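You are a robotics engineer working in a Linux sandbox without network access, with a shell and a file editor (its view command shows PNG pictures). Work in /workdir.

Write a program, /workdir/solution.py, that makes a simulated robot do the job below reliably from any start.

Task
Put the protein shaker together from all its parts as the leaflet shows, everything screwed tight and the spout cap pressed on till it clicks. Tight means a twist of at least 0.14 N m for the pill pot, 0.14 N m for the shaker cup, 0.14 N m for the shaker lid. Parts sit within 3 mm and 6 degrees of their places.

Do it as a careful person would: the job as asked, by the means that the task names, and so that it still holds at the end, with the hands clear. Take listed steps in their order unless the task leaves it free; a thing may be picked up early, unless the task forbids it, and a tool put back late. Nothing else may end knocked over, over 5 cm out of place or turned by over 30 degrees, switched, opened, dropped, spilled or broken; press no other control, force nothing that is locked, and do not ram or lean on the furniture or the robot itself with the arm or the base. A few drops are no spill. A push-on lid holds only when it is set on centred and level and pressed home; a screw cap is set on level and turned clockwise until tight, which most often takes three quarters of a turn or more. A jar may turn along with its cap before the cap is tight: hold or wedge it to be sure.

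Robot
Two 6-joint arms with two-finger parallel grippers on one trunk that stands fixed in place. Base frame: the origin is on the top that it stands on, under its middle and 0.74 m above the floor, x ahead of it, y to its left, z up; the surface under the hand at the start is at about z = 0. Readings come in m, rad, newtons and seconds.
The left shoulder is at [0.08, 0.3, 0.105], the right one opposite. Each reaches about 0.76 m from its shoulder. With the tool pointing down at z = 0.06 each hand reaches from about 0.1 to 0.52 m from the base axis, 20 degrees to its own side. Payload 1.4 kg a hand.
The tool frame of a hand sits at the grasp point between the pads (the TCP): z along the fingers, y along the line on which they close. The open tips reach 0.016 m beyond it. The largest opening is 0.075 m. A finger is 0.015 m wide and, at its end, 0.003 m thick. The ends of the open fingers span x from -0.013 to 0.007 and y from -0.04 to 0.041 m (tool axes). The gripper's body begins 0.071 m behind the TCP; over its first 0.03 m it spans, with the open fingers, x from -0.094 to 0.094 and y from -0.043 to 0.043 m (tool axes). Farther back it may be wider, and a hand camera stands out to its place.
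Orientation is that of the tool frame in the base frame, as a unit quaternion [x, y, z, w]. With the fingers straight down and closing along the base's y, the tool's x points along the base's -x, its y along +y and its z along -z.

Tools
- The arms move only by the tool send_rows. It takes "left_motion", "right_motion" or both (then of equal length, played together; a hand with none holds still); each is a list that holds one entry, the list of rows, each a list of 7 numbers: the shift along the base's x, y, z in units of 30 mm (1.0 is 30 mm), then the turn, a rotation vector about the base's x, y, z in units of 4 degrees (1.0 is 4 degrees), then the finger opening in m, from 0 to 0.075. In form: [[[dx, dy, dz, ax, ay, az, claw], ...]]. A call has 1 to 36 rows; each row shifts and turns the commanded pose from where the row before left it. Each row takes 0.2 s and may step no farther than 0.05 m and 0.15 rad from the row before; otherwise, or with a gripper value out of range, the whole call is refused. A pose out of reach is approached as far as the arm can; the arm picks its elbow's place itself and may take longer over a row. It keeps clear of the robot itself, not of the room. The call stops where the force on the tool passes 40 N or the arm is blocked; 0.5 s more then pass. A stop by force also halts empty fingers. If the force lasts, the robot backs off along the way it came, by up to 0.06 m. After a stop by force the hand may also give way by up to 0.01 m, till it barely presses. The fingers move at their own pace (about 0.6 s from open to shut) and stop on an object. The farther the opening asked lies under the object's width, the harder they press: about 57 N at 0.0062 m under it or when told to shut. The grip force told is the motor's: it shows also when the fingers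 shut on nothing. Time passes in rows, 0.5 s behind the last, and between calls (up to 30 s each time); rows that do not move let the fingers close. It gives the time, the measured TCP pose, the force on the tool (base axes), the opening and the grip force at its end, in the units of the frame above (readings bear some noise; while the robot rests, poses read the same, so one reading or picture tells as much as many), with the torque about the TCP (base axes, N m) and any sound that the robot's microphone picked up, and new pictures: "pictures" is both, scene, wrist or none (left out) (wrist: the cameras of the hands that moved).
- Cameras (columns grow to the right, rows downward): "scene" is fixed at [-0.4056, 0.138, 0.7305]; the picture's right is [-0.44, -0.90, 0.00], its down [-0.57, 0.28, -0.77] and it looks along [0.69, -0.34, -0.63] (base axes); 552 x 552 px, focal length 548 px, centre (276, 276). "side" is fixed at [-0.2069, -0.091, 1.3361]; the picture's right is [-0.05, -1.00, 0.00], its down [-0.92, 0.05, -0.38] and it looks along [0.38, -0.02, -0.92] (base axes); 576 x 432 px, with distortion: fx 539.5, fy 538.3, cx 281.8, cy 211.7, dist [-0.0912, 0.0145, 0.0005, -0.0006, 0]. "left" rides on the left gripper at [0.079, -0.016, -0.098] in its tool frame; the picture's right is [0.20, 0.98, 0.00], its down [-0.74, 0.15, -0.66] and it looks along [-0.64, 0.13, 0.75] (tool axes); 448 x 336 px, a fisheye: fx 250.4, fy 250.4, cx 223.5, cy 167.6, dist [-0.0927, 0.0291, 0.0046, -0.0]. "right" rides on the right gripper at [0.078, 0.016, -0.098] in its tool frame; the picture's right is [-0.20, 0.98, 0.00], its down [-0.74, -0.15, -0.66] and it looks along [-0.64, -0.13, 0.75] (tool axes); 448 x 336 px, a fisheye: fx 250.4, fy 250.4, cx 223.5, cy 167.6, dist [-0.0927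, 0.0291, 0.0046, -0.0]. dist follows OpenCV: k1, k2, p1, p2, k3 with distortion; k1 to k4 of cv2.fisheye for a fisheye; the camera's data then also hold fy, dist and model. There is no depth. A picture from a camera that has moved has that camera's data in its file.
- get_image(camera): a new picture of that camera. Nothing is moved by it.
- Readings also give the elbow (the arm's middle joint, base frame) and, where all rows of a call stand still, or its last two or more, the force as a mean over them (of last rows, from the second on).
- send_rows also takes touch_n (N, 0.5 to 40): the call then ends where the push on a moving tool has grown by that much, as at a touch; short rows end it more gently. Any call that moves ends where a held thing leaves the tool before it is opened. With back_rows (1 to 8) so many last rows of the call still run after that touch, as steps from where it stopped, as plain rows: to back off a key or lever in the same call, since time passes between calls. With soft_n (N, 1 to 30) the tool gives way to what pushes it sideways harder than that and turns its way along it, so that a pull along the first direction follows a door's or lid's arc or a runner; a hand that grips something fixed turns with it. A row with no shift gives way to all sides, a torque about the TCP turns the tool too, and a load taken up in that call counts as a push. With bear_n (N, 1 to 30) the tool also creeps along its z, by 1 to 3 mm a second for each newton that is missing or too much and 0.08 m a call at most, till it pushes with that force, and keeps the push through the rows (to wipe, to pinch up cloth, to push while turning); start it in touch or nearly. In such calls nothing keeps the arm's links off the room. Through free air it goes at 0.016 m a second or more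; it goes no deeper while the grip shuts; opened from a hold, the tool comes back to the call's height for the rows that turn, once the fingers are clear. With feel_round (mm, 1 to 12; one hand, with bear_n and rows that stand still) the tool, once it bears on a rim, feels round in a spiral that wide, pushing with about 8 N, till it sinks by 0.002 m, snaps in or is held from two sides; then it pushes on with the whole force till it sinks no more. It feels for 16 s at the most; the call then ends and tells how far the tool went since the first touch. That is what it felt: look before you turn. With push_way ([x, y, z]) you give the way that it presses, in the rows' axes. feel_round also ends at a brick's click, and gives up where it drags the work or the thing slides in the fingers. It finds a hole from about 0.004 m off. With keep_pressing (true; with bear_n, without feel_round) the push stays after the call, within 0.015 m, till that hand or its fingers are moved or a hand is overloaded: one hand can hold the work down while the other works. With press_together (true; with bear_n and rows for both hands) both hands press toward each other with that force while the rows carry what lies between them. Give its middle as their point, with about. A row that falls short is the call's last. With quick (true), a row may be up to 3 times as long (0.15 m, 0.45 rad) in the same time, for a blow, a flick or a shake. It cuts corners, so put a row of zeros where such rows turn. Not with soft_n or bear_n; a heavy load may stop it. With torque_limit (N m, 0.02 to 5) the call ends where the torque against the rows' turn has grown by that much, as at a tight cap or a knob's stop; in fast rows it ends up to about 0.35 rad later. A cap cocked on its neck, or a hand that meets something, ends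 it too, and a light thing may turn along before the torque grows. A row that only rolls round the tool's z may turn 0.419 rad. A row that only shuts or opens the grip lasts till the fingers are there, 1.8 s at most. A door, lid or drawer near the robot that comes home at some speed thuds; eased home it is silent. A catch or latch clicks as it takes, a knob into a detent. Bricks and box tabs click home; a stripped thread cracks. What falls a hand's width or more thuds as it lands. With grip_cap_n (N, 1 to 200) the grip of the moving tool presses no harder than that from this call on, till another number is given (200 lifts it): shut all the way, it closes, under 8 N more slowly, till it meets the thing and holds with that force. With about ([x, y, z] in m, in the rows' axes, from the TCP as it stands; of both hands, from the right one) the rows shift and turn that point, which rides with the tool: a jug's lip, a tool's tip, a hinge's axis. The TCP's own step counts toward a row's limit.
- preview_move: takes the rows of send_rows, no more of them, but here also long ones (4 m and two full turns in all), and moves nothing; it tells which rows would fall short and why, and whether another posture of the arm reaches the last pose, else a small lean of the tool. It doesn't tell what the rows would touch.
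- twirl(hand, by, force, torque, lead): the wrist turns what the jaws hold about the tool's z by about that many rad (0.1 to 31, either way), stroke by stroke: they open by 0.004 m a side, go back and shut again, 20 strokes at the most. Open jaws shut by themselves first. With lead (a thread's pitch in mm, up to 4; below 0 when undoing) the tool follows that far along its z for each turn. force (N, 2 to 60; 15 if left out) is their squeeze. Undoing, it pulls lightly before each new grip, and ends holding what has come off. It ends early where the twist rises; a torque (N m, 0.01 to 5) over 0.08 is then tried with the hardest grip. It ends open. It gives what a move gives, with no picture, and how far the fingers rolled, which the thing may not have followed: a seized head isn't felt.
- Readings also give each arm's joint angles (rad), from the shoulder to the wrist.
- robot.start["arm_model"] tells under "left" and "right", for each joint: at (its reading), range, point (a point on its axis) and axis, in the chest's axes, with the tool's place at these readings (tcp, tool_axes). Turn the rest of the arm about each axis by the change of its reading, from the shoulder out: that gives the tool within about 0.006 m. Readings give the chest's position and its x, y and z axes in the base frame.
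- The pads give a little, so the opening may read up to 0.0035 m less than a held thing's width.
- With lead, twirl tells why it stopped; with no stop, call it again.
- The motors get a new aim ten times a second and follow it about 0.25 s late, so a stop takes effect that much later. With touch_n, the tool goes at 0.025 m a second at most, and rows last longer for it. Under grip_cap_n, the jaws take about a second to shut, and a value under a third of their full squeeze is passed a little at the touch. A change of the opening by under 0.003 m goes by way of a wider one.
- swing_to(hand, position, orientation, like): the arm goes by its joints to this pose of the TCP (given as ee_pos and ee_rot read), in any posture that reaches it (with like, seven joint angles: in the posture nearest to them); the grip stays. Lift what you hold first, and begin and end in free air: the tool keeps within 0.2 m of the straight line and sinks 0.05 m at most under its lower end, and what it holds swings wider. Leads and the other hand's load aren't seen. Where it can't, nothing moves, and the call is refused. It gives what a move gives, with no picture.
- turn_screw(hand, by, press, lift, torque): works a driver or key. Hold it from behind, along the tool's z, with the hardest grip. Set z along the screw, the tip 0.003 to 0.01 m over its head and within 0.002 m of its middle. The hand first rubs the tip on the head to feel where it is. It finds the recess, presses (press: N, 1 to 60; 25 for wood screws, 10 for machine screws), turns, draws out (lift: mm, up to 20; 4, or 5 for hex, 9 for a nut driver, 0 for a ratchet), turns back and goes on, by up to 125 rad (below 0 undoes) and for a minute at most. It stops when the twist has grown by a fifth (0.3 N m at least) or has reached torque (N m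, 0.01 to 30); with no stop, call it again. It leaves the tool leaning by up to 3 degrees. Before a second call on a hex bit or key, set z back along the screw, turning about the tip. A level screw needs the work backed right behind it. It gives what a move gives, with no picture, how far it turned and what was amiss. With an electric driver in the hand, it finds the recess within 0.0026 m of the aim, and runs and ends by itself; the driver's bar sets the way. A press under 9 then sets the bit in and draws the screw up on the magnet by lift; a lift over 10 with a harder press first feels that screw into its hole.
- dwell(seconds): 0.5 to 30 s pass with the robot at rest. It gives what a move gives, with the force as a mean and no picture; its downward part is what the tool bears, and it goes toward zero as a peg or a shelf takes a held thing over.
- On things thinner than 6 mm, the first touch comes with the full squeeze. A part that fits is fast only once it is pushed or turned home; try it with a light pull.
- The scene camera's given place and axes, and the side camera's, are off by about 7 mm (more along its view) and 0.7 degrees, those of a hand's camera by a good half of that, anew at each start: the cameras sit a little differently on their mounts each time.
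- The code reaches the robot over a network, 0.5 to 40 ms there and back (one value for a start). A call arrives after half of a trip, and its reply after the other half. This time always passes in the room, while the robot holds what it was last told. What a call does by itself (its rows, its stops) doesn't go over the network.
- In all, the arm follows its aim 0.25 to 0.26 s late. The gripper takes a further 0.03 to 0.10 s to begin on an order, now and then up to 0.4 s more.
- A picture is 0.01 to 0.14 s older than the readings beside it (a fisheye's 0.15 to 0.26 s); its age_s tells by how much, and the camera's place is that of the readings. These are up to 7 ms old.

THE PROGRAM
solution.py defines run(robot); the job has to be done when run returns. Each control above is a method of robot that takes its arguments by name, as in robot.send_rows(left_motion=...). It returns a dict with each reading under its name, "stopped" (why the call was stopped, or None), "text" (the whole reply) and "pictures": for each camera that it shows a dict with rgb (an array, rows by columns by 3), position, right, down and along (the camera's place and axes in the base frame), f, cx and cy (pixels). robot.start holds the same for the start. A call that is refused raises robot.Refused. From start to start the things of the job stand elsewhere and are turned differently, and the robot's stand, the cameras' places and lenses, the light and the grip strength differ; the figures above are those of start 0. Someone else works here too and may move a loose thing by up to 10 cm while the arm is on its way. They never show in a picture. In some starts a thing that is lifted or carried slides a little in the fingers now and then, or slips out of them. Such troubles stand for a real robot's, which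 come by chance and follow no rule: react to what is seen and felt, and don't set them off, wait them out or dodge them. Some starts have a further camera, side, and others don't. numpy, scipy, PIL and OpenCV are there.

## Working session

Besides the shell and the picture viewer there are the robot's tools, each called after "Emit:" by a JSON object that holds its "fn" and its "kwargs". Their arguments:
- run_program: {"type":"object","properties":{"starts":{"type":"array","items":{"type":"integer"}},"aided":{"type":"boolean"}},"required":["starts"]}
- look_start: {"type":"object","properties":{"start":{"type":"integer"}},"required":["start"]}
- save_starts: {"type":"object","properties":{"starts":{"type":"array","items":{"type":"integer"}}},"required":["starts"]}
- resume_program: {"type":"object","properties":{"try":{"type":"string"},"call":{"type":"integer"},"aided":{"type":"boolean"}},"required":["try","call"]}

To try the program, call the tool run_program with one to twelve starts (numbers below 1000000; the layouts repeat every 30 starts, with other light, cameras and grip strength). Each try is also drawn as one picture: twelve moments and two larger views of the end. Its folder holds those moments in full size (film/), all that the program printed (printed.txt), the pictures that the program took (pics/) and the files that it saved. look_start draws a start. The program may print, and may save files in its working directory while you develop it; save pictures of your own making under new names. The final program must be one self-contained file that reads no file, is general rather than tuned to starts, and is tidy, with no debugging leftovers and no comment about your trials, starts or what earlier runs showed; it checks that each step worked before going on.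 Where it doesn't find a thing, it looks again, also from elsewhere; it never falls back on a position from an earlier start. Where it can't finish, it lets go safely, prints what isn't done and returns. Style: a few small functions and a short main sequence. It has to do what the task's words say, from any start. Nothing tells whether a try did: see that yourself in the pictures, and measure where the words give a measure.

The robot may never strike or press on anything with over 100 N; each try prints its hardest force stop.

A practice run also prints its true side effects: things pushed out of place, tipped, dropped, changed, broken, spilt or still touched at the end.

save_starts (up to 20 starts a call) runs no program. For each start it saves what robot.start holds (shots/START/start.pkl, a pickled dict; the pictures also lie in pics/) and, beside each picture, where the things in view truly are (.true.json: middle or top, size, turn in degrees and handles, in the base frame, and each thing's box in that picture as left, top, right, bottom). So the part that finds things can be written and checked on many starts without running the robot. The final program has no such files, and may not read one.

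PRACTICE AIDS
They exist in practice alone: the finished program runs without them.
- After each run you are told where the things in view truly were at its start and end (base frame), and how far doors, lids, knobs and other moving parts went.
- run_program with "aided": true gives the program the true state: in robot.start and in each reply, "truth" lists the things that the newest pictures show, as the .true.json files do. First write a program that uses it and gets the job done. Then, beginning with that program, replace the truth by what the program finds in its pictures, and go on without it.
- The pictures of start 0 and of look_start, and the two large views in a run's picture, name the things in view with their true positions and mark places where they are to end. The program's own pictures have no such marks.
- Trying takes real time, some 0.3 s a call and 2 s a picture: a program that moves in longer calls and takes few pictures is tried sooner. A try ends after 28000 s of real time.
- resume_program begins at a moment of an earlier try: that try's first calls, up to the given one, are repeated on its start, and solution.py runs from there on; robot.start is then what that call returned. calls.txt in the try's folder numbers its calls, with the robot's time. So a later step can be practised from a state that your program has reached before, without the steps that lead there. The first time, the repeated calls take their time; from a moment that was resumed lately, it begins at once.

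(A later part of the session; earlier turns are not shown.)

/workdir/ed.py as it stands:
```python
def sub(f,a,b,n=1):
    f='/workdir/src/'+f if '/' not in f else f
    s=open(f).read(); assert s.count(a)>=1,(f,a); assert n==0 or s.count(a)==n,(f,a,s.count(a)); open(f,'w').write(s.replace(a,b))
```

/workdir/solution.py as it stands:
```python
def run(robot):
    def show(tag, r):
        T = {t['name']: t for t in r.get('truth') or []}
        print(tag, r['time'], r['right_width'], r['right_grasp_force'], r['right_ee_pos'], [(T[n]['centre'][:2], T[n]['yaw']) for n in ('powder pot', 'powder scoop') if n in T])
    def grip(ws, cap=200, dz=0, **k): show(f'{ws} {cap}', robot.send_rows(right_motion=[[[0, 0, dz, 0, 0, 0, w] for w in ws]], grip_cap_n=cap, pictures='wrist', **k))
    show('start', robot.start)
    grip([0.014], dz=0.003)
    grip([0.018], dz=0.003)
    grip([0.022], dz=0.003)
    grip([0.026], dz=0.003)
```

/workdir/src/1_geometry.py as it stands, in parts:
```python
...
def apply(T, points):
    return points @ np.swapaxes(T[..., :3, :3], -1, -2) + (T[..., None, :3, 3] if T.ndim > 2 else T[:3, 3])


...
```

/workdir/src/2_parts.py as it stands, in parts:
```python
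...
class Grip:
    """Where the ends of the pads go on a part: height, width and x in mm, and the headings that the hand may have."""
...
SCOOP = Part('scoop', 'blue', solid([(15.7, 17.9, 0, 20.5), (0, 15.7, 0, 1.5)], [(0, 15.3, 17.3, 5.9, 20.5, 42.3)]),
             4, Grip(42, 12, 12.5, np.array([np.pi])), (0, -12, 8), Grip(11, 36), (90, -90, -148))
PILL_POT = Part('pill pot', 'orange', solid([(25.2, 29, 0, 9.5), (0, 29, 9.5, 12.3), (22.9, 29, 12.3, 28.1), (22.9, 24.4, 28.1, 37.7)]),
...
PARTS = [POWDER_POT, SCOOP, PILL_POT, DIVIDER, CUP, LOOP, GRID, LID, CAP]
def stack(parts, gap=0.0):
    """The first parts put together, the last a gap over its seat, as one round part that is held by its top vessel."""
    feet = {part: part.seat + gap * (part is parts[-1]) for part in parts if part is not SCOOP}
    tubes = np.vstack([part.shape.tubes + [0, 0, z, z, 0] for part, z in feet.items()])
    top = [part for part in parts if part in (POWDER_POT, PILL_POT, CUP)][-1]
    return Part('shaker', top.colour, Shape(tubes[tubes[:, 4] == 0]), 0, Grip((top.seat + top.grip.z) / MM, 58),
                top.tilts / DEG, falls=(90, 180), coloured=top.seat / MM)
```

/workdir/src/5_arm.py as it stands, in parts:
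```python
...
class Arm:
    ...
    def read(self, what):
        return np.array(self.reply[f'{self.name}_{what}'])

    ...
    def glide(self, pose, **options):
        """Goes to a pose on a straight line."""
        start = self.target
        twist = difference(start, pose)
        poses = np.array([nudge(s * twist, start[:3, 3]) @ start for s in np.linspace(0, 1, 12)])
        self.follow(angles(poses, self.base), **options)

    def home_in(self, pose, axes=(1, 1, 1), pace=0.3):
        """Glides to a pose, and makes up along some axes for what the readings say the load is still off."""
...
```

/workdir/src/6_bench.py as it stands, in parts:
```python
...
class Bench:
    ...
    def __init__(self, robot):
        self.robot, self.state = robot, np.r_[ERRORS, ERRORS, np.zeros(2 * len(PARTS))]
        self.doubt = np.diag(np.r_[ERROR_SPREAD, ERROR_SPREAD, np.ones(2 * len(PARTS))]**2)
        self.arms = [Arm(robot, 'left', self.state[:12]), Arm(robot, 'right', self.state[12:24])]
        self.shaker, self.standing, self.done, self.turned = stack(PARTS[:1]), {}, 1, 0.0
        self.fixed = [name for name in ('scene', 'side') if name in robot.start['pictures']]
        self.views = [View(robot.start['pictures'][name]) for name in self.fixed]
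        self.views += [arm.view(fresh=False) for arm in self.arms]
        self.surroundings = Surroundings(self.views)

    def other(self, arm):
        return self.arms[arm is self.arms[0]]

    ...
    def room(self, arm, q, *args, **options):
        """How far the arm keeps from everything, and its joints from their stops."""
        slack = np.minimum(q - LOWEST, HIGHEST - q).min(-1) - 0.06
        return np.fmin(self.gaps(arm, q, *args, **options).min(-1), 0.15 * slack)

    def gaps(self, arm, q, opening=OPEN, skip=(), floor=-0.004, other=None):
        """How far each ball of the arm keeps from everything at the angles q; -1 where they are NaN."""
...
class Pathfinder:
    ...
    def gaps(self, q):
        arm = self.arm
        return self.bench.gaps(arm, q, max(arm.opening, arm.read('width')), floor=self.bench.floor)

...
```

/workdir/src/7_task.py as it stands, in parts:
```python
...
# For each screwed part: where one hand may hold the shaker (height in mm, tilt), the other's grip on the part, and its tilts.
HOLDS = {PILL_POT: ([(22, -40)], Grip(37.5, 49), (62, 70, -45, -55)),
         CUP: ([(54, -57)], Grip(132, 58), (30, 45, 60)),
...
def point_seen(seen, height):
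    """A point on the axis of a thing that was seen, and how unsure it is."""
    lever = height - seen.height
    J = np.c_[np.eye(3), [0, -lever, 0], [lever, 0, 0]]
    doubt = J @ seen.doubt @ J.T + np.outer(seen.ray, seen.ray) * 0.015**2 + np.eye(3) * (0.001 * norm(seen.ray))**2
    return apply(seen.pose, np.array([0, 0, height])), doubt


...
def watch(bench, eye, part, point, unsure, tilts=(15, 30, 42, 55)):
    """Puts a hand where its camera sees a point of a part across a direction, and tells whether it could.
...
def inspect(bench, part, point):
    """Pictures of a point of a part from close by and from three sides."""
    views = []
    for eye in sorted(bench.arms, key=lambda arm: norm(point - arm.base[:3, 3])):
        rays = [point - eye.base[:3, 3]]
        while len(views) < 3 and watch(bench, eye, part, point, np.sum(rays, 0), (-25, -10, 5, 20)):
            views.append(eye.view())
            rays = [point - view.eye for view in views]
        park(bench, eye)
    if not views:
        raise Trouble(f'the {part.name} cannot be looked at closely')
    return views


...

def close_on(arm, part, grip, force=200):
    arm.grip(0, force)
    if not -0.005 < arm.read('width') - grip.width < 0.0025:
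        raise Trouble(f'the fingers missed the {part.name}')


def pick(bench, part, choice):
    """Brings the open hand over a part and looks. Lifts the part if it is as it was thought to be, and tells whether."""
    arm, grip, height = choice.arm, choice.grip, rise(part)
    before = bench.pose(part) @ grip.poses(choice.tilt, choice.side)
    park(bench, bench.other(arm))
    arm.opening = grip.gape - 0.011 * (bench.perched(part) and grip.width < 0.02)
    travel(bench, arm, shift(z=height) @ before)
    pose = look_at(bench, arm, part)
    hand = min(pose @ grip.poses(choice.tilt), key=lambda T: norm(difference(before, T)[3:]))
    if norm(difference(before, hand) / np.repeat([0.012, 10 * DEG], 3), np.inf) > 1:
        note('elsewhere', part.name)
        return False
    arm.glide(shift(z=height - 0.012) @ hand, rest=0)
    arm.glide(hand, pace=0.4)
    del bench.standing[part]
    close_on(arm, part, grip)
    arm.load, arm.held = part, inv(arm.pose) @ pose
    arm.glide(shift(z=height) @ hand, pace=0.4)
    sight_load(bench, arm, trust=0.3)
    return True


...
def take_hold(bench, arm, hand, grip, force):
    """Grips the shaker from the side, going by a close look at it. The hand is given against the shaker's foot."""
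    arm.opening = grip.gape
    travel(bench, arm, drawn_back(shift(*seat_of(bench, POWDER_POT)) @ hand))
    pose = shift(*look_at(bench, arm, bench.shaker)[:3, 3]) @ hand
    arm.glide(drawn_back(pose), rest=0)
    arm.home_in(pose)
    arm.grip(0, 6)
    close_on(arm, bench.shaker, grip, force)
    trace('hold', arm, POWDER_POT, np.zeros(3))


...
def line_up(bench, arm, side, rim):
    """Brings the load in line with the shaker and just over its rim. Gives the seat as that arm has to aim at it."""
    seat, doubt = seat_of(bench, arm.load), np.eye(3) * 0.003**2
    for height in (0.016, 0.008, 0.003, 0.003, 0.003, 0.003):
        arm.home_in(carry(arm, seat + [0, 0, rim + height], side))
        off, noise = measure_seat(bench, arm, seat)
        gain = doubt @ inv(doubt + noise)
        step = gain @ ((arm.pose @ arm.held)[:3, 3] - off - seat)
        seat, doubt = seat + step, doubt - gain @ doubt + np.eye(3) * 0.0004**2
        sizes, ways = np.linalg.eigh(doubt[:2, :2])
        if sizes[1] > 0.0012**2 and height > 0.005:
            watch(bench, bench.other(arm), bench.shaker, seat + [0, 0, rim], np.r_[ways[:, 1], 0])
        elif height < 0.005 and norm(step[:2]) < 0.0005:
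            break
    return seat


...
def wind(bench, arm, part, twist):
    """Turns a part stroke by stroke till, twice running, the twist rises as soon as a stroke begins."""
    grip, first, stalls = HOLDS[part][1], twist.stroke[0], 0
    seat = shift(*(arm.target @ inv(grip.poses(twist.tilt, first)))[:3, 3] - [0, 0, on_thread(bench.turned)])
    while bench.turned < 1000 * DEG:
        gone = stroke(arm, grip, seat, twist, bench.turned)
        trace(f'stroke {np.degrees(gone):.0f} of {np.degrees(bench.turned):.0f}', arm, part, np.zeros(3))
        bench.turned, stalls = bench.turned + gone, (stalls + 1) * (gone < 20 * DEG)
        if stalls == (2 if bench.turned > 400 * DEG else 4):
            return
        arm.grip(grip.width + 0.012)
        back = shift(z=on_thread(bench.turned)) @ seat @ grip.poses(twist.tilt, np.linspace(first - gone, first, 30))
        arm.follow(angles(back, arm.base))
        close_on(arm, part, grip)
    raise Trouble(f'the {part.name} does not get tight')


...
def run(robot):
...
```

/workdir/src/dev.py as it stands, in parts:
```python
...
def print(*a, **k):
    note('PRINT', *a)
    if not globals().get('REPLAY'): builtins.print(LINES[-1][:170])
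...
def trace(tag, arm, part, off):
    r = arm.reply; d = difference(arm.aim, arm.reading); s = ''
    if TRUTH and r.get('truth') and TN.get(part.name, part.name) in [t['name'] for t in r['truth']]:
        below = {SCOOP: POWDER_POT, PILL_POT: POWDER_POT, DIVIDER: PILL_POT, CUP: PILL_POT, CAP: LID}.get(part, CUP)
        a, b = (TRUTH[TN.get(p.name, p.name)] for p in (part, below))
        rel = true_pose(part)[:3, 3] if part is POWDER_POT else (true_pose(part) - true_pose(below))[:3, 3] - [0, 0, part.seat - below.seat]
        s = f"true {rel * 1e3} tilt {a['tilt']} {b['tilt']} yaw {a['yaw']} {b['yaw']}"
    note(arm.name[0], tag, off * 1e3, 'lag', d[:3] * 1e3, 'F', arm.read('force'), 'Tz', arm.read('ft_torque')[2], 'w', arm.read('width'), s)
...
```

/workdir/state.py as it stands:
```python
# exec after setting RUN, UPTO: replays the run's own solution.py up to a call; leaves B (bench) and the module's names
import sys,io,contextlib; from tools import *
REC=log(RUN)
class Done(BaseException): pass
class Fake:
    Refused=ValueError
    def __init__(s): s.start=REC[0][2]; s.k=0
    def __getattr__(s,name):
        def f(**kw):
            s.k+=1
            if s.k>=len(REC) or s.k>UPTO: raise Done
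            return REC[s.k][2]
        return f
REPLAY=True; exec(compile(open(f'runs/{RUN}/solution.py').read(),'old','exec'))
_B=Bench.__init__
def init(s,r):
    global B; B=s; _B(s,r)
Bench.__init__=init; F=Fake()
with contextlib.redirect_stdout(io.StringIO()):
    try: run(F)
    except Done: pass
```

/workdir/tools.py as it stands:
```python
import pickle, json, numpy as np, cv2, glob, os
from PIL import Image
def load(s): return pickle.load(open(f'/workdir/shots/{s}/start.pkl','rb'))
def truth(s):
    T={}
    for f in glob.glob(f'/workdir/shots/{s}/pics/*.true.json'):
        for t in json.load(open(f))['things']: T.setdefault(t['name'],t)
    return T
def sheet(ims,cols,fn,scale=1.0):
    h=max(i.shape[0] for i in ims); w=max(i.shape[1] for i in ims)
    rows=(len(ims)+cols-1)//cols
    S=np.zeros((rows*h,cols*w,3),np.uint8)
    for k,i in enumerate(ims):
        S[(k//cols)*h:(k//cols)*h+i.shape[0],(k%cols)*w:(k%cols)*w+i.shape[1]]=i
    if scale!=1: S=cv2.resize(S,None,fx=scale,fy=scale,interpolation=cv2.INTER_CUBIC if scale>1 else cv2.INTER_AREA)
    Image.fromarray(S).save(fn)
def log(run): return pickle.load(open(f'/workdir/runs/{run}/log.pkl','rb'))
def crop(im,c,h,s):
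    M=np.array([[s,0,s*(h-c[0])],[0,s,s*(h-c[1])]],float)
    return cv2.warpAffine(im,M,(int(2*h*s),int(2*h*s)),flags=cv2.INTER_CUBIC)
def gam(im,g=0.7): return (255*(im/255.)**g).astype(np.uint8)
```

Emit:
{"fn": "resume_program", "kwargs": {"try": "030_start7", "call": 118, "aided": true}}

```text
start 7: the program ran to its end; ended at 343 s after 4 calls; force stops 0; side effects: none; picture: runs/033_start7/film.png
truly, at the start (base frame, m): powder pot middle [0.402, -0.165, 0.025], turned 175.0 degrees; powder scoop middle [0.202, -0.233, 0.022], turned 149.0 degrees; pill divider middle [0.154, -0.033, 0.012], turned -47.0 degrees; carry loop middle [0.572, -0.203, 0.004], turned 122.0 degrees; mixing grid middle [0.28, -0.012, 0.01], turned -36.0 degrees; pill pot middle [0.194, 0.044, 0.019], turned 79.0 degrees; shaker cup middle [0.263, -0.113, 0.081], turned 61.0 degrees; shaker lid middle [0.311, -0.272, 0.016], turned 149.0 degrees; spout cap middle [0.135, -0.209, 0.01], turned 97.0 degrees; red day pod middle [0.508, -0.446, 0.014], turned -41.0 degrees; green day pod middle [0.566, -0.388, 0.014], turned -48.0 degrees; leaflet middle [0.464, 0.133, 0.133], turned -47.0 degrees; blue day pod middle [0.624, -0.33, 0.014], turned -39.0 degrees; yellow day pod middle [0.558, -0.496, 0.014], turned -43.0 degrees; purple day pod middle [0.616, -0.438, 0.014], turned -47.0 degrees; pink day pod middle [0.674, -0.38, 0.014], turned -42.0 degrees
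truly, at the end (base frame, m): powder pot middle [0.368, -0.042, 0.025], turned 4.0 degrees; powder scoop middle [0.366, -0.04, 0.026], turned -31.0 degrees; pill divider middle [0.154, -0.033, 0.012], turned -47.0 degrees; carry loop middle [0.572, -0.203, 0.004], turned 122.0 degrees; mixing grid middle [0.28, -0.012, 0.01], turned -36.0 degrees; pill pot middle [0.194, 0.044, 0.019], turned 79.0 degrees; shaker cup middle [0.263, -0.113, 0.081], turned 61.0 degrees; shaker lid middle [0.311, -0.272, 0.016], turned 149.0 degrees; spout cap middle [0.135, -0.209, 0.01], turned 97.0 degrees; leaflet middle [0.464, 0.133, 0.133], turned -47.0 degrees; blue day pod middle [0.624, -0.33, 0.014], turned -39.0 degrees; green day pod middle [0.566, -0.388, 0.014], turned -48.0 degrees; orange day pod middle [0.707, -0.297, 0.014], turned -50.0 degrees; red day pod middle [0.508, -0.446, 0.014], turned -41.0 degrees
start 339.6 0.0106 59.3 [0.3685, -0.0366, 0.0578] [([0.363, -0.039], 11.0), ([0.362, -0.039], -27.0)]
[0.014] 200 340.9 0.0137 0.0 [0.3685, -0.0366, 0.058] [([0.368, -0.042], 4.0), ([0.366, -0.04], -31.0)]
[0.018] 200 341.6 0.0176 0.1 [0.3685, -0.0368, 0.0582] [([0.368, -0.042], 4.0), ([0.366, -0.04], -31.0)]
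[0.022] 200 342.5 0.0218 0.1 [0.3693, -0.0362, 0.0594] [([0.368, -0.042], 4.0), ([0.366, -0.04], -31.0)]
[0.026] 200 343.4 0.0257 0.1 [0.3691, -0.036, 0.0595] [([0.368, -0.042], 4.0), ([0.366, -0.04], -31.0)]
```

```bash
cd /workdir && sed -n '117,122p' runs/030_start7/calls.txt | cut -c1-200; cp rel.tmpl solution.py; cat >> solution.py <<'EOF'
    grip([0.019], dz=0.003)
    grip([0.023], dz=0.003)
    grip([0.027], dz=0.003)
    grip([0.031], dz=0.003)
EOF
```

```text
117 338.9 s send_rows
118 339.6 s send_rows
119 340.6 s send_rows
120 342.3 s send_rows
121 343.0 s send_rows
122 343.7 s send_rows
```

Emit:
{"fn": "resume_program", "kwargs": {"try": "030_start7", "call": 118, "aided": true}}

```text
start 7: the program ran to its end; ended at 343 s after 4 calls; force stops 0; side effects: shake powder pot is still touched; picture: runs/034_start7/film.png
truly, at the start (base frame, m): powder pot middle [0.402, -0.165, 0.025], turned 175.0 degrees; powder scoop middle [0.202, -0.233, 0.022], turned 149.0 degrees; pill divider middle [0.154, -0.033, 0.012], turned -47.0 degrees; carry loop middle [0.572, -0.203, 0.004], turned 122.0 degrees; mixing grid middle [0.28, -0.012, 0.01], turned -36.0 degrees; pill pot middle [0.194, 0.044, 0.019], turned 79.0 degrees; shaker cup middle [0.263, -0.113, 0.081], turned 61.0 degrees; shaker lid middle [0.311, -0.272, 0.016], turned 149.0 degrees; spout cap middle [0.135, -0.209, 0.01], turned 97.0 degrees; red day pod middle [0.508, -0.446, 0.014], turned -41.0 degrees; green day pod middle [0.566, -0.388, 0.014], turned -48.0 degrees; leaflet middle [0.464, 0.133, 0.133], turned -47.0 degrees; blue day pod middle [0.624, -0.33, 0.014], turned -39.0 degrees; yellow day pod middle [0.558, -0.496, 0.014], turned -43.0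 degrees; purple day pod middle [0.616, -0.438, 0.014], turned -47.0 degrees; pink day pod middle [0.674, -0.38, 0.014], turned -42.0 degrees
truly, at the end (base frame, m): powder pot middle [0.369, -0.041, 0.025], turned 5.0 degrees; powder scoop middle [0.367, -0.04, 0.026], turned -30.0 degrees; pill divider middle [0.154, -0.033, 0.012], turned -47.0 degrees; carry loop middle [0.572, -0.203, 0.004], turned 122.0 degrees; mixing grid middle [0.28, -0.012, 0.01], turned -36.0 degrees; pill pot middle [0.194, 0.044, 0.019], turned 79.0 degrees; shaker cup middle [0.263, -0.113, 0.081], turned 61.0 degrees; shaker lid middle [0.311, -0.272, 0.016], turned 149.0 degrees; spout cap middle [0.135, -0.209, 0.01], turned 97.0 degrees; leaflet middle [0.464, 0.133, 0.133], turned -47.0 degrees; blue day pod middle [0.624, -0.33, 0.014], turned -39.0 degrees; green day pod middle [0.566, -0.388, 0.014], turned -48.0 degrees; orange day pod middle [0.707, -0.297, 0.014], turned -50.0 degrees; red day pod middle [0.508, -0.446, 0.014], turned -41.0 degrees
start 339.6 0.0106 59.3 [0.3685, -0.0366, 0.0578] [([0.363, -0.039], 11.0), ([0.362, -0.039], -27.0)]
[0.019] 200 340.6 0.0187 0.0 [0.3684, -0.0366, 0.058] [([0.368, -0.042], 4.0), ([0.366, -0.04], -31.0)]
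[0.023] 200 341.3 0.0227 0.1 [0.3685, -0.0368, 0.0581] [([0.368, -0.042], 4.0), ([0.366, -0.04], -31.0)]
[0.027] 200 342.2 0.0266 0.1 [0.3693, -0.0362, 0.0594] [([0.368, -0.042], 4.0), ([0.366, -0.04], -31.0)]
[0.031] 200 343.0 0.0308 0.2 [0.3691, -0.036, 0.0595] [([0.369, -0.041], 5.0), ([0.367, -0.04], -30.0)]
```

```bash
cd /workdir && cp rel.tmpl solution.py; cat >> solution.py <<'EOF'
    grip([0.008], dz=0.0)
    grip([0.0155], dz=0.04)
    grip([0.019], dz=0.003)
    grip([0.023], dz=0.003)
    grip([0.027], dz=0.003)
EOF
```

```text
(no output)
```

Emit:
{"fn": "resume_program", "kwargs": {"try": "030_start7", "call": 118, "aided": true}}

```text
start 7: the program ran to its end; ended at 345 s after 5 calls; force stops 0; side effects: shake powder pot is still touched; picture: runs/035_start7/film.png
truly, at the start (base frame, m): powder pot middle [0.402, -0.165, 0.025], turned 175.0 degrees; powder scoop middle [0.202, -0.233, 0.022], turned 149.0 degrees; pill divider middle [0.154, -0.033, 0.012], turned -47.0 degrees; carry loop middle [0.572, -0.203, 0.004], turned 122.0 degrees; mixing grid middle [0.28, -0.012, 0.01], turned -36.0 degrees; pill pot middle [0.194, 0.044, 0.019], turned 79.0 degrees; shaker cup middle [0.263, -0.113, 0.081], turned 61.0 degrees; shaker lid middle [0.311, -0.272, 0.016], turned 149.0 degrees; spout cap middle [0.135, -0.209, 0.01], turned 97.0 degrees; red day pod middle [0.508, -0.446, 0.014], turned -41.0 degrees; green day pod middle [0.566, -0.388, 0.014], turned -48.0 degrees; leaflet middle [0.464, 0.133, 0.133], turned -47.0 degrees; blue day pod middle [0.624, -0.33, 0.014], turned -39.0 degrees; yellow day pod middle [0.558, -0.496, 0.014], turned -43.0 degrees; purple day pod middle [0.616, -0.438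, 0.014], turned -47.0 degrees; pink day pod middle [0.674, -0.38, 0.014], turned -42.0 degrees
truly, at the end (base frame, m): powder pot middle [0.367, -0.04, 0.025], turned 5.0 degrees; powder scoop middle [0.366, -0.04, 0.026], turned -31.0 degrees; pill divider middle [0.154, -0.033, 0.012], turned -47.0 degrees; carry loop middle [0.572, -0.203, 0.004], turned 122.0 degrees; mixing grid middle [0.28, -0.012, 0.01], turned -36.0 degrees; pill pot middle [0.194, 0.044, 0.019], turned 79.0 degrees; shaker cup middle [0.263, -0.113, 0.081], turned 61.0 degrees; shaker lid middle [0.311, -0.272, 0.016], turned 149.0 degrees; spout cap middle [0.135, -0.209, 0.01], turned 97.0 degrees; leaflet middle [0.464, 0.133, 0.133], turned -47.0 degrees; blue day pod middle [0.624, -0.33, 0.014], turned -39.0 degrees; green day pod middle [0.566, -0.388, 0.014], turned -48.0 degrees; orange day pod middle [0.707, -0.297, 0.014], turned -50.0 degrees; red day pod middle [0.508, -0.446, 0.014], turned -41.0 degrees
start 339.6 0.0106 59.3 [0.3685, -0.0366, 0.0578] [([0.363, -0.039], 11.0), ([0.362, -0.039], -27.0)]
[0.008] 200 340.9 0.011 25.2 [0.3685, -0.0365, 0.0577] [([0.363, -0.039], 11.0), ([0.362, -0.039], -27.0)]
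[0.0155] 200 342.1 0.016 0.1 [0.3685, -0.0369, 0.0576] [([0.367, -0.041], 5.0), ([0.365, -0.04], -31.0)]
[0.019] 200 343.4 0.0191 0.1 [0.3691, -0.0361, 0.0593] [([0.367, -0.041], 5.0), ([0.365, -0.04], -31.0)]
[0.023] 200 344.1 0.023 0.1 [0.3689, -0.0357, 0.0598] [([0.367, -0.041], 5.0), ([0.365, -0.04], -31.0)]
[0.027] 200 344.8 0.027 0.1 [0.3688, -0.0356, 0.0596] [([0.367, -0.04], 5.0), ([0.366, -0.04], -31.0)]
```

```bash
cd /workdir && ls runs/035_start7/pics | tail -12; python3 -c "
from tools import *
import glob
L=log('030_start7')
ims=[]
for k in range(112,119):
    p=L[k][2].get('pictures') or {}
    if 'right' in p: last=p['right']['rgb']
ims.append(last)
fs=sorted(glob.glob('runs/035_start7/pics/*right.png'))[-5:]
ims+= [np.array(Image.open(f).convert('RGB')) for f in fs[:2]]+[np.array(Image.open(fs[-1]).convert('RGB'))]
sheet([gam(crop(i,(224,215),60,2.5),0.6) for i in ims],4,'v/a.png')
"
```

```text
145_right.json
145_right.png
146_right.json
146_right.png
147_right.json
147_right.png
148_right.json
148_right.png
149_right.json
149_right.pngTraceback (most recent call last):
  File "<string>", line 9, in <module>
    ims.append(last)
               ^^^^
NameError: name 'last' is not defined. Did you mean: 'list'?
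```

View /workdir/v/a.png

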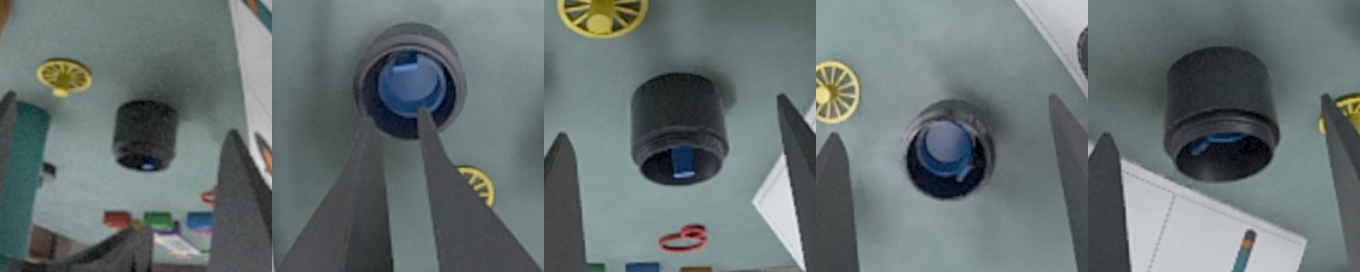

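```bash
cd /workdir && python3 -c "
from tools import *
import glob
fs=sorted(glob.glob('runs/035_start7/pics/*right.png'))[-5:]
ims=[np.array(Image.open(f).convert('RGB')) for f in (fs[0],fs[1],fs[2],fs[4])]
sheet([gam(crop(i,(224,195),60,2.5),0.6) for i in ims],4,'v/a.png')
"
```

```text
(no output)
```

View /workdir/v/a.png

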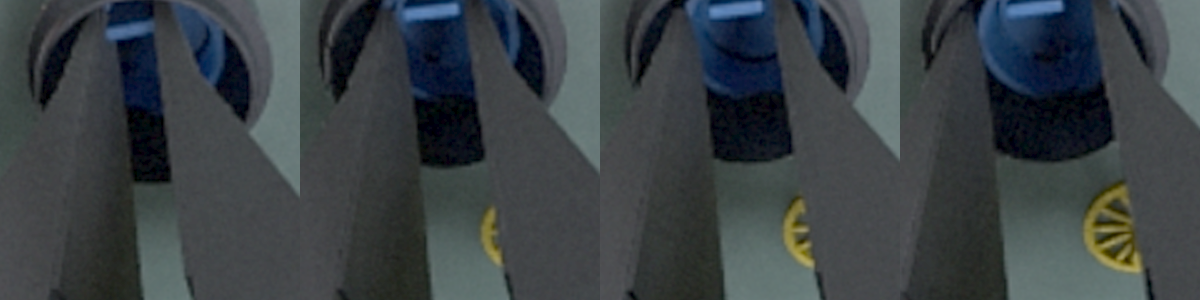

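```bash
cd /workdir && cat > t.py <<'EOF'
from tools import *
import glob,sys
np.set_printoptions(precision=1,suppress=True)
for d in sorted(sum([glob.glob(f'runs/{p}*') for p in sys.argv[1:]],[])):
    try: L=log(d[5:])
    except Exception: continue
    ks=[int(l.split()[0][1:]) for l in open(d+'/trace.txt') if 'lowered' in l]
    if not ks: continue
    k=ks[0]
    def T(i):
        t={t['name']:t for t in L[i][2].get('truth') or []}
        return (np.array(t['powder pot']['centre'][:2])*1e3,np.array(t['powder scoop']['centre'][:2])*1e3,t['powder scoop']['yaw'],t['powder scoop']['tilt']) if 'powder pot' in t and 'powder scoop' in t else None
    b=next(T(i) for i in range(k,0,-1) if T(i)); a=next((T(i) for i in range(k+3,len(L)) if T(i)),None); e=next(T(i) for i in range(len(L)-1,0,-1) if T(i))
    if a is None: continue
    y=np.radians(b[2]); R=np.array([[np.cos(y),np.sin(y)],[-np.sin(y),np.cos(y)]])
    arm='left' if 'left_motion' in L[k][1] else 'right'; q=L[k][2][arm+'_ee_rot']
    from scipy.spatial.transform import Rotation as Ro
    M=Ro.from_quat(q).as_matrix()
    print(d[5:],'tilt %.0f'%np.degrees(np.arcsin(-M[2,0])),'before',R@(b[1]-b[0]),b[3],'after',R@(a[1]-a[0]),'pot moved',R@(a[0]-b[0]),'end %.1f'%np.hypot(*(e[1]-e[0])))
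EOF
python3 t.py 029 030
```

```text
029_start30 tilt 7 before [0. 0.] 0 after [0. 0.] pot moved [0. 0.] end 2.0
029_start33 tilt -14 before [-0.7 -0.7] 0 after [-0.7 -0.7] pot moved [ 3.5 -0.8] end 2.0
029_start47 tilt -10 before [0.3 1. ] 0 after [0.3 1. ] pot moved [0. 0.] end 3.6
029_start50 tilt 9 before [-1.2  0.7] 1 after [-1.2  0.7] pot moved [3.8 1.1] end 2.2
029_start94 tilt -13 before [ 1.6 -1.5] 0 after [-0.3 -1. ] pot moved [ 8.3 -3.6] end 1.0
030_start1 tilt -13 before [ 0.5 -0.9] 1 after [0. 0.] pot moved [0. 0.] end 0.0
030_start2 tilt 11 before [-0.9  0.5] 1 after [-0.9  0.5] pot moved [0. 0.] end 1.4
030_start5 tilt -1 before [ 0.7 -0.7] 1 after [ 0.7 -0.7] pot moved [0.7 0.7] end 1.4
030_start6 tilt -8 before [-0.7  1.2] 0 after [-1.5  2.4] pot moved [ 1.7 -1.5] end 2.2
030_start7 tilt -12 before [-0.9 -0.5] 0 after [-2.2 -0. ] pot moved [5.4 0.5] end 2.2
030_start8 tilt 1 before [0. 0.] 2 after [-2.7  0.7] pot moved [ 5.  -0.5] end 2.2
```

```bash
cd /workdir && cat > t2.py <<'EOF'
from tools import *
import glob,sys
np.set_printoptions(precision=0,suppress=True)
for d in sorted(sum([glob.glob(f'runs/{p}*') for p in sys.argv[1:]],[])):
    try: L=log(d[5:])
    except Exception: continue
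    tr=open(d+'/trace.txt').read().split('\n')
    ks=[int(l.split()[0][1:]) for l in tr if 'lowered' in l]
    steps=[(int(l.split()[0][1:]),l.split('==')[1].split(' t ')[0]) for l in tr if '==' in l]
    if not ks: continue
    k=ks[0]
    def T(i):
        if not L[i][2].get('pictures'): return None
        t={t['name']:t for t in L[i][2].get('truth') or []}
        return (np.array(t['powder pot']['centre'][:2])*1e3,np.array(t['powder scoop']['centre'][:2])*1e3,t['powder scoop']['yaw']) if 'powder pot' in t and 'powder scoop' in t else None
    b=next(T(i) for i in range(k,0,-1) if T(i)); y=np.radians(b[2]); R=np.array([[np.cos(y),np.sin(y)],[-np.sin(y),np.cos(y)]])
    out=[f'before {R@(b[1]-b[0])}']
    a=next((T(i) for i in range(k+1,len(L)) if T(i)),None)
    if a: out.append(f'after {R@(a[1]-a[0])} moved {R@(a[0]-b[0])} |')
    for (s0,_),(s1,name) in zip(steps,steps[1:]+[(len(L),'')]):
        if s0>k:
            v=[T(i) for i in range(s0,s1) if T(i)]
            if v: out.append('%.1f'%np.mean([np.hypot(*(x[1]-x[0])) for x in v]))
    print(d[5:],*out)
EOF
python3 t2.py 029 030
```

```text
029_start30 before [0. 0.] after [0. 0.] moved [0. 0.] | 0.2 0.0 0.8 0.8 0.3 0.0 0.0 0.1 2.0
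029_start33 before [-1. -1.] after [-1. -1.] moved [ 4. -1.] | 1.1 1.4 2.0 1.8 1.0 1.9 1.0 1.1 2.0
029_start47 before [0. 1.] after [0. 1.] moved [0. 0.] | 1.0 1.0 2.1
029_start50 before [-1. -0.] after [-1.  1.] moved [4. 0.] | 1.6 2.2
029_start94 before [ 1. -0.] after [-0. -1.] moved [ 8. -4.] |
030_start1 before [0. 0.] after [0. 0.] moved [0. 0.] | 0.2 0.0 0.5 0.0
030_start2 before [-1.  1.] after [-1.  1.] moved [1. 1.] | 1.2 2.0 1.0 1.1 1.0 1.4 1.4 1.4 1.4 1.4
030_start5 before [-0. -1.] after [ 1. -1.] moved [0. 0.] | 1.0 1.1
030_start6 before [-1. -1.] after [-1.  2.] moved [ 2. -1.] | 2.7 2.2 1.5 2.3 2.2 2.2
030_start7 before [0. 0.] after [-2. -0.] moved [6. 1.] |
030_start8 before [ 1. -0.] after [-3.  1.] moved [ 5. -1.] | 2.8 2.8 1.4 1.5 1.9 2.8 2.8 2.8 2.4 2.1
```

```bash
cd /workdir && cat > t.py <<'EOF'
import sys
RUN=sys.argv[1]
k=[int(l.split()[0][1:]) for l in open(f'runs/{RUN}/trace.txt') if 'lowered' in l][0]
UPTO=k
exec(open('state.py').read())
arm=[a for a in B.arms if a.load][0]
H=inv(arm.held)
print(RUN,'tip',apply(H,np.array([0.0073,0,0.0173]))*1e3,'tilt %.0f'%np.degrees(np.arcsin(H[2,0])),'w',arm.read('width'),arm.read('grasp_force'),'dt %.1f'%(REC[k+1][2]['time']-REC[k][2]['time']),REC[k+1][2][arm.name+'_width'])
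EOF
for r in 029_start30 029_start33 029_start47 029_start50 029_start94 030_start1 030_start2 030_start5 030_start6 030_start7 030_start8; do echo $r; done | OMP_NUM_THREADS=1 xargs -P2 -n1 timeout 280 python3 t.py 2>&1 | tail -14
```

```text
  File "/workdir/t.py", line 6, in <module>
    arm=[a for a in B.arms if a.load][0]
        ~~~~~~~~~~~~~~~~~~~~~~~~~~~~~^^^
IndexError: list index out of range
Traceback (most recent call last):
  File "/workdir/t.py", line 6, in <module>
    arm=[a for a in B.arms if a.load][0]
        ~~~~~~~~~~~~~~~~~~~~~~~~~~~~~^^^
IndexError: list index out of range
Traceback (most recent call last):
  File "/workdir/t.py", line 6, in <module>
    arm=[a for a in B.arms if a.load][0]
        ~~~~~~~~~~~~~~~~~~~~~~~~~~~~~^^^
IndexError: list index out of range
```

```bash
cd /workdir && sed -i 's/^arm=\[a for a in B.arms if a.load\]\[0\]/arm=[a for a in B.arms if a.name+"_motion" in REC[k][1]][0]/' t.py
for r in 029_start30 029_start33 029_start47 029_start50 029_start94 030_start1 030_start2 030_start5 030_start6 030_start7 030_start8; do echo $r; done | OMP_NUM_THREADS=1 xargs -P2 -n1 timeout 280 python3 t.py 2>&1 | tail -14
```

```text
#85 PRINT 029_start33 tip [19.4 -0.2 37.8] tilt 12 w 0.0108 52.4 dt 0.9 0.016
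#140 PRINT 029_start30 tip [15.8 -0.2 35.4] tilt -8 w 0.0107 57.4 dt 0.9 0.016
#98 PRINT 029_start47 tip [18.9  0.  38.2] tilt 12 w 0.0106 55.2 dt 1.3 0.016
#83 PRINT 029_start50 tip [18.9 -0.4 36. ] tilt -8 w 0.0107 59.9 dt 0.9 0.016
#130 PRINT 029_start94 tip [19.2 -0.2 36.3] tilt 12 w 0.0106 57.0 dt 1.4 0.016
#151 PRINT 030_start1 tip [17.6  0.5 38.9] tilt 12 w 0.0106 56.6 dt 0.9 0.016
#103 PRINT 030_start2 tip [18.  -0.2 36.3] tilt -8 w 0.0108 57.9 dt 1.4 0.016
#85 PRINT 030_start5 tip [17.2 -0.8 36.5] tilt 0 w 0.0108 55.7 dt 0.9 0.016
#92 PRINT 030_start6 tip [19.2 -0.4 36.2] tilt 12 w 0.0105 57.8 dt 1.0 0.016
#99 PRINT 030_start8 tip [18.9 -0.6 36.2] tilt 0 w 0.0106 57.8 dt 0.9 0.016
#118 PRINT 030_start7 tip [22.2  2.7 35.6] tilt 12 w 0.0106 58.8 dt 1.0 0.016
```

```bash
cd /workdir && cat ed.py && cp -r src old/src_c8
cat > t.py <<'EOF'
from ed import sub
sub('2_parts.py', "Grip(42, 12, 12.5,", "Grip(42, 12, 11.8,")
sub('7_task.py', "    arm.glide(hand, pace=0.4)\n    del bench.standing[part]\n    close_on(arm, part, grip)\n    arm.load, arm.held = part, inv(arm.pose) @ pose\n",
 "    arm.home_in(hand, pace=0.4)\n    del bench.standing[part]\n    bench.lifted = part\n    close_on(arm, part, grip)\n    arm.load, arm.held = part, inv(arm.pose) @ pose\n")
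sub('6_bench.py', "self.shaker, self.standing, self.done, self.turned = stack(PARTS[:1]), {}, 1, 0.0",
 "self.shaker, self.standing, self.done, self.turned, self.lifted = stack(PARTS[:1]), {}, 1, 0.0, None")
sub('7_task.py', """def close_on(arm, part, grip, force=200):
    arm.grip(0, force)
    if not -0.005 < arm.read('width') - grip.width < 0.0025:""", """def close_on(arm, part, grip, force=200, wider=0.0025):
    arm.grip(0, force)
    if not -0.005 < arm.read('width') - grip.width < wider:""")
sub('7_task.py', "Grip(37.5, 49)", "Grip(38.2, 49)")
sub('7_task.py', "close_on(arm, bench.shaker, grip, force)", "close_on(arm, bench.shaker, grip, force, 0.012)")
sub('7_task.py', "        arm.grip(grip.width + 0.012)\n", "        arm.grip(arm.read('width') + 0.013)\n")
sub('7_task.py', "        close_on(arm, part, grip)\n    raise", "        close_on(arm, part, grip, wider=0.012)\n    raise")
sub('7_task.py', "(-25, -10, 5, 20)", "(-25, -10, 5, 20, 35, 50)")
sub('7_task.py', "np.outer(seen.ray, seen.ray) * 0.015**2", "np.outer(seen.ray, seen.ray) * 0.03**2")
sub('7_task.py', """        sizes, ways = np.linalg.eigh(doubt[:2, :2])
        if sizes[1] > 0.0012**2 and height > 0.005:
            watch(bench, bench.other(arm), bench.shaker, seat + [0, 0, rim], np.r_[ways[:, 1], 0])""",
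"""        if norm(doubt[:2, :2], 2) > 0.0012**2 and height > 0.005:
            watch(bench, bench.other(arm), bench.shaker, seat + [0, 0, rim], np.linalg.eigh(doubt)[1][:, -1])""")
sub('6_bench.py', '''        """How far the arm keeps from everything, and its joints from their stops."""
        slack = np.minimum(q - LOWEST, HIGHEST - q).min(-1) - 0.06
        return np.fmin(self.gaps(arm, q, *args, **options).min(-1), 0.15 * slack)''',
'''        """How far the arm keeps from everything, from the stops of its joints and from its full stretch."""
        slack, bend = np.minimum(q - LOWEST, HIGHEST - q).min(-1) - 0.06, q[..., 2] - 0.24
        return np.fmin(self.gaps(arm, q, *args, **options).min(-1), np.minimum(0.15 * slack, 0.065 * bend**2 - 0.004))''')
EOF
python3 t.py; cat seats.py seatev.py; ls cases
```

```text
def sub(f,a,b,n=1):
    f='/workdir/src/'+f if '/' not in f else f
    s=open(f).read(); assert s.count(a)>=1,(f,a); assert n==0 or s.count(a)==n,(f,a,s.count(a)); open(f,'w').write(s.replace(a,b))
# python3 seats.py RUN [a b]: replays with the run's own solution.py but evaluates the CURRENT off_seat on the same pictures
import sys,io,contextlib; from tools import *
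RUN=sys.argv[1]; A,B=(int(sys.argv[2]),int(sys.argv[3])) if len(sys.argv)>3 else (0,10**6)
REC=log(RUN)
class Done(BaseException): pass
class Fake:
    Refused=ValueError
    def __init__(s): s.start=REC[0][2]; s.k=0
    def __getattr__(s,name):
        def f(**kw):
            s.k+=1
            if s.k>=len(REC): raise Done
            return REC[s.k][2]
        return f
O={'REPLAY':True}; exec(compile(open(f'runs/{RUN}/solution.py').read(),'old','exec'),O)
cases=[]; F=Fake()
def dump(bench,part,pose,seat,views):
    cases.append(dict(k=F.k,part=part.name,done=bench.done,pose=pose.copy(),seat=seat.copy(),truth=dict(O['TRUTH']),leaflet=bench.surroundings.leaflet,
      standing={p.name:bench.pose(p) for p in bench.standing},
      arms={a.name:dict(pose=a.pose,width=float(a.read('width')),load=bool(a.load)) for a in bench.arms},
      views=[dict(pic=v.arm.reply['pictures'][v.arm.name],pose=v.pose.copy(),name=v.arm.name) for v in views]))
    return _off(bench,part,pose,seat,views)
_off=O['off_seat']; O['off_seat']=dump
with contextlib.redirect_stdout(io.StringIO()):
    try: O['run'](F)
    except Done: pass
os.makedirs('cases',exist_ok=True); pickle.dump(cases,open(f'cases/{RUN}.pkl','wb')); print(RUN,len(cases))
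# python3 seatev.py RUN.. : current off_seat on saved cases (seats.py)
import sys; from tools import *
REPLAY=True; exec(open('solution.py').read()); import types
V=os.environ.get('V'); DRAW=os.environ.get('DRAW'); IMS=[]
if not V: note=lambda *a:None
_fit=fit
def fit(view,shape,pose,spread,others=(),*a,**kw):
    s=_fit(view,shape,pose,spread,others,*a,**kw)
    if DRAW and str(c['k']) in DRAW.split(',') and s.doubt is not None:
        P,_=outline(view,shape,s.pose,others)
        if len(P):
            uv=view.project(P); m=(uv.min(0)+uv.max(0))/2; h=max(np.ptp(uv,axis=0).max()/2+10,25); z=110/h
            im=gam(crop(np.clip(view.image,0,255).astype(np.uint8),m,h,z)).copy()[:219,:219]
            for u in (uv-m+h)*z: cv2.circle(im,(int(round(u[0])),int(round(u[1]))),1,(255,255,0),-1)
            cv2.putText(im,f"#{c['k']} s{s.score:.2f} {(s.pose-pose)[:3,3]*1e3}",(2,14),0,0.38,(255,255,255),1); IMS.append(im)
    return s
BY={p.name:p for p in PARTS}; E={}
for R in sys.argv[1:]:
  for c in pickle.load(open(f'cases/{R}.pkl','rb')):
    if DRAW and str(c['k']) not in DRAW.split(','): continue
    part=BY[c['part']]; b=Bench.__new__(Bench); b.state=np.zeros(42); b.doubt=np.eye(42); b.standing={}; b.done=c['done']; b.shaker=stack(PARTS[:b.done])
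    b.surroundings=types.SimpleNamespace(leaflet=c['leaflet'])
    for n,T in c['standing'].items(): b.note(BY.get(n,b.shaker),T,0.001)
    arms={n:types.SimpleNamespace(name=n,pose=a['pose'],read=lambda w,a=a:a['width'],load=a['load']) for n,a in c['arms'].items()}
    views=[]
    for v in c['views']:
        view=View(v['pic'],v['pose']); view.arm=arms[v['name']]; views.append(view)
        for a in arms.values():
            if a is view.arm or a.load: Arm.blot(a,view)
    TRUTH.clear(); TRUTH.update(c['truth']); below={SCOOP: POWDER_POT, PILL_POT: POWDER_POT, DIVIDER: PILL_POT, CUP: PILL_POT, CAP: LID}.get(part, CUP)
    true=(true_pose(part)-true_pose(below))[:3,3]-[0,0,part.seat-below.seat]
    pose=c['pose']; seat=c['seat'].copy(); old={'026':{DIVIDER:51.5,CUP:68,LOOP:212,GRID:221.4,LID:220,CAP:234}}.get(R[:3],{})
    if part in old: seat[2]+=part.seat-old[part]*MM
    try: off,doubt=off_seat(b,part,pose,seat,views)
    except Trouble as e: builtins.print(R,c['k'],e); continue
    e=(off-true)*1e3; sd=np.sqrt(np.diag(doubt))*1e3; E.setdefault(part.name,[]).append(np.r_[e,sd])
    if V or (np.abs(e)>1.3+1.5*sd).any(): builtins.print(R,c['k'],part.name,'err',e,'sd',sd,'true',true*1e3)
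for n,e in E.items():
    e=np.array(e); ok=e[:,3:5].max(1)<1; builtins.print(n.ljust(12),len(e),ok.sum(),'rms(two eyes)',np.sqrt((e[ok,:3]**2).mean(0)) if ok.any() else '','mean z %.1f'%e[ok,2].mean() if ok.any() else '','rms(one)',np.sqrt((e[~ok,:3]**2).mean(0)) if (~ok).any() else '')
if IMS: sheet(IMS[:24],6,'v/a.png')
026_start17.pkl
027_start17.pkl
survey_028_start17.pkl
survey_028_start4.pkl
survey_029_start30.pkl
survey_029_start33.pkl
survey_029_start39.pkl
survey_029_start47.pkl
survey_029_start50.pkl
survey_029_start94.pkl
```

```bash
cd /workdir && for r in runs/030_*; do grep -B2 'seated' $r/trace.txt | grep -v 'lowered\|push\|^--' | sed 's/ lag .*true/ true/; s/tilt.*//; s/  */ /g' | awk -v r=${r#runs/} '{ if ($0 ~ /eye/) {sub(/^#[0-9]* /,""); s=s $0 " | "} else if ($0 ~ /seated/) {print substr(r,10), $0, "<=", s; s=""} }' | cut -c1-200; done
```

```text
1 #155 l seated sd [1. 1. 4.5] [-0.6 0.5 3.5] true [0. 0. 0.]  <= r eye s 0.36 0.42 [-0.6 0.5 3.6] | 
1 #206 l seated sd [0.5 0.6 0.8] [ 0.8 -1.3 0.6] true [0. 0. 5.]  <= l eye s 0.32 0.45 [-0.4 0.4 7.5] | r eye s 0.35 0.44 [ 2.2 -6. 0.9] | 
1 #412 l seated sd [1.5 1.9 3.6] [-0.9 0.9 0.5] true [-0.7 0.6 0. ]  <= l eye s 0.45 0.43 [-0.9 0.9 0.5] | 
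1 #657 l seated sd [2.4 3.1 0.8] [ 0.4 -0.6 3.7] true [0. 0. 5.5]  <= r eye s 0.54 0.61 [ 0.4 -0.6 3.7] | 
1 #801 l seated sd [0.9 2.2 1.7] [-0. -0.9 1. ] true [0.3 0.4 0.1]  <= r eye s 0.29 0.53 [-0. -0.9 1. ] | 
1 #836 l seated sd [1. 2.4 1.7] [-0.7 -0.5 5. ] true [0. 0. 0.3]  <= r eye s 0.38 0.23 [-0.7 -0.5 5. ] | 
1 #892 l seated sd [1. 2.4 2.3] [-0.7 -1.2 5.7] true [0. 0. 5.5]  <= r eye s 0.46 0.30 [-0.7 -1.2 5.7] | 
1 #1045 l seated sd [1. 2.4 1.9] [-0. -0.6 -0.5] true [ 0. 0. -0.5]  <= r eye s 0.35 0.55 [-0. -0.6 -0.5] | 
2 #107 l seated sd [2.4 1.2 4.2] [ 1.1 -0.2 2.4] true [1. 0. 0.]  <= r eye s 0.47 0.44 [ 1.1 -0.2 2.4] | 
2 #157 l seated sd [0.5 0.5 0.7] [0.5 0.1 0.5] true [0. 0. 5.]  <= l eye s 0.48 0.43 [-1.8 3.9 0.5] | r eye s 0.45 0.59 [ 0. -0.1 4.3] | 
2 #318 l seated sd [1.2 1.7 4.4] [ 0.5 0.1 -2.4] true [-0.5 0.5 0. ]  <= r eye s 0.61 0.63 [ 0.5 0.1 -2.5] | 
2 #367 l seated sd [4.6 1.9 1. ] [ 2.8 -2.2 5.4] true [0. 0. 5.5]  <= l eye s 0.33 0.60 [ 2.9 -2.2 5.4] | 
2 #490 l seated sd [0.6 0.4 0.5] [ 0.5 0.5 -0. ] true [0.5 0.3 0.1]  <= l eye s 0.47 0.44 [-0.6 2.4 -0.8] | r eye s 0.37 0.56 [0.6 0.5 0.1] | 
2 #533 l seated sd [2.7 1.2 1.9] [ 0.3 -0.2 -0. ] true [1. 0. 0.3]  <= r eye s 0.43 0.45 [ 0.3 -0.2 -0. ] | 
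2 #577 l seated sd [0.5 0.4 0.6] [0.8 0.1 4.6] true [0. 0. 5.5]  <= l eye s 0.45 0.26 [ 1.3 -0.6 4.9] | r eye s 0.40 0.43 [-0.9 -0.6 5.8] | 
2 #709 l seated sd [0.5 0.4 0.5] [ 0.3 0.1 -1.6] true [ 0. 0. -0.5]  <= l eye s 0.32 0.46 [-2.5 5.9 -2.9] | r eye s 0.45 0.64 [ 0.6 0.2 -1.3] | 
5 #89 l seated sd [1.7 1. 4.3] [-1. -0.3 3.2] true [-1. 0. 0.]  <= r eye s 0.50 0.47 [-1.1 -0.3 3.3] | 
5 #136 l seated sd [0.5 0.4 0.8] [-0.1 0.1 1.2] true [0. 0. 5.]  <= l eye s 0.33 0.32 [-2.3 4.4 1.5] | r eye s 0.58 0.55 [-0.6 -0.3 3.8] | 
6 #96 l seated sd [0.4 0.5 0.9] [1.5 0.1 4.8] true [2. 2. 0.]  <= l eye s 0.55 0.21 [ 3.3 -2.8 3.7] | r eye s 0.45 0.42 [1.5 0.7 2.8] | 
6 #132 l seated sd [0.6 0.4 0.7] [-0.1 0.3 4.6] true [0. 0. 5.]  <= l eye s 0.46 0.50 [-2.9 4.9 5.6] | r eye s 0.56 0.57 [0.3 0.1 2.1] | 
6 #262 l seated sd [0.4 2. 4.3] [ 0.5 0.9 -4.2] true [ 0.4 -0.4 0. ]  <= r eye s 0.60 0.62 [ 0.5 1. -4.3] | 
6 #322 l seated sd [0.9 4.8 1.1] [-0.6 3.3 5.3] true [0. 0. 5.5]  <= l eye s 0.55 0.46 [-0.6 3.4 5.3] | 
7 #122 l seated sd [0.5 0.5 0.9] [-1.1 0.6 5.8] true [-2. 1. 0.]  <= l eye s 0.43 0.22 [-1.1 -2.7 5.1] | r eye s 0.42 0.41 [-1.7 1.3 2.9] | 
7 #151 l seated sd [0.6 1.4 5.1] [-1.9 7.1 46. ] true [-2. 1. 0.]  <= r eye s 0.35 0.29 [-1.9 7.1 46.1] | 
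7 #182 l seated sd [0.6 1.4 5.1] [-2.4 5.2 41.5] true [-2. 1. 0.]  <= r eye s 0.38 0.24 [-2.4 5.2 41.4] | 
7 #214 l seated sd [0.6 1.5 5.1] [-4. 3.2 34.5] true [-2. 1. 0.]  <= r eye s 0.37 0.30 [-4. 3.3 34.6] | 
7 #246 l seated sd [0.6 1.3 5. ] [-2.5 4.7 53.2] true [-2. 1. 0.]  <= r eye s 0.39 0.22 [-2.5 4.7 53.2] | 
7 #276 l seated sd [0.5 1.4 5. ] [-1.5 5. 41.3] true [-2. 1. 0.]  <= r eye s 0.35 0.28 [-1.5 5. 41.3] | 
8 #103 l seated sd [1.4 1.5 4.1] [-1.2 2.2 5.7] true [2. 2. 0.]  <= r eye s 0.48 0.37 [-1.2 2.2 5.8] | 
8 #143 l seated sd [0.5 0.4 0.8] [-0.4 -0.5 5.3] true [0. 0. 5.]  <= l eye s 0.45 0.39 [-3.1 7. 6.7] | r eye s 0.54 0.56 [ 0.3 -0.1 1.8] | 
8 #288 l seated sd [0.4 0.5 0.8] [ 0.4 -0.6 -0.2] true [ 0.2 -1.3 0. ]  <= l eye s 0.43 0.42 [0.7 0.3 0.2] | r eye s 0.61 0.65 [-0.3 0.5 -3.2] | 
8 #339 l seated sd [0.7 4. 0.8] [ 0.2 -4.8 5.4] true [0. 0. 5.5]  <= l eye s 0.39 0.46 [ 0.2 -4.8 5.4] | 
8 #465 l seated sd [0.5 0.4 0.4] [0.2 0.4 0. ] true [0.7 0.5 0.1]  <= l eye s 0.44 0.26 [-4.9 6.9 -0.6] | r eye s 0.35 0.52 [ 0.8 0.8 -0.3] | 
8 #521 l seated sd [0.4 0.6 0.5] [-0.1 -0.8 -0.2] true [-1. 0. 0.3]  <= l eye s 0.42 0.51 [-0.7 -0.1 0.5] | r eye s 0.55 0.22 [-0.2 -0.5 -1.2] | 
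8 #568 l seated sd [0.4 0.4 0.6] [0.4 0.2 4. ] true [0. 0. 5.5]  <= l eye s 0.40 0.26 [-0.2 1.8 4. ] | r eye s 0.30 0.38 [-1.2 -0.9 5.8] | 
8 #696 l seated sd [0.5 0.4 0.5] [ 0.9 0.4 -1.1] true [ 0. 0. -0.5]  <= l eye s 0.31 0.44 [ 5. -8.2 -0.2] | r eye s 0.49 0.57 [ 0.3 0.1 -1. ] | 
```

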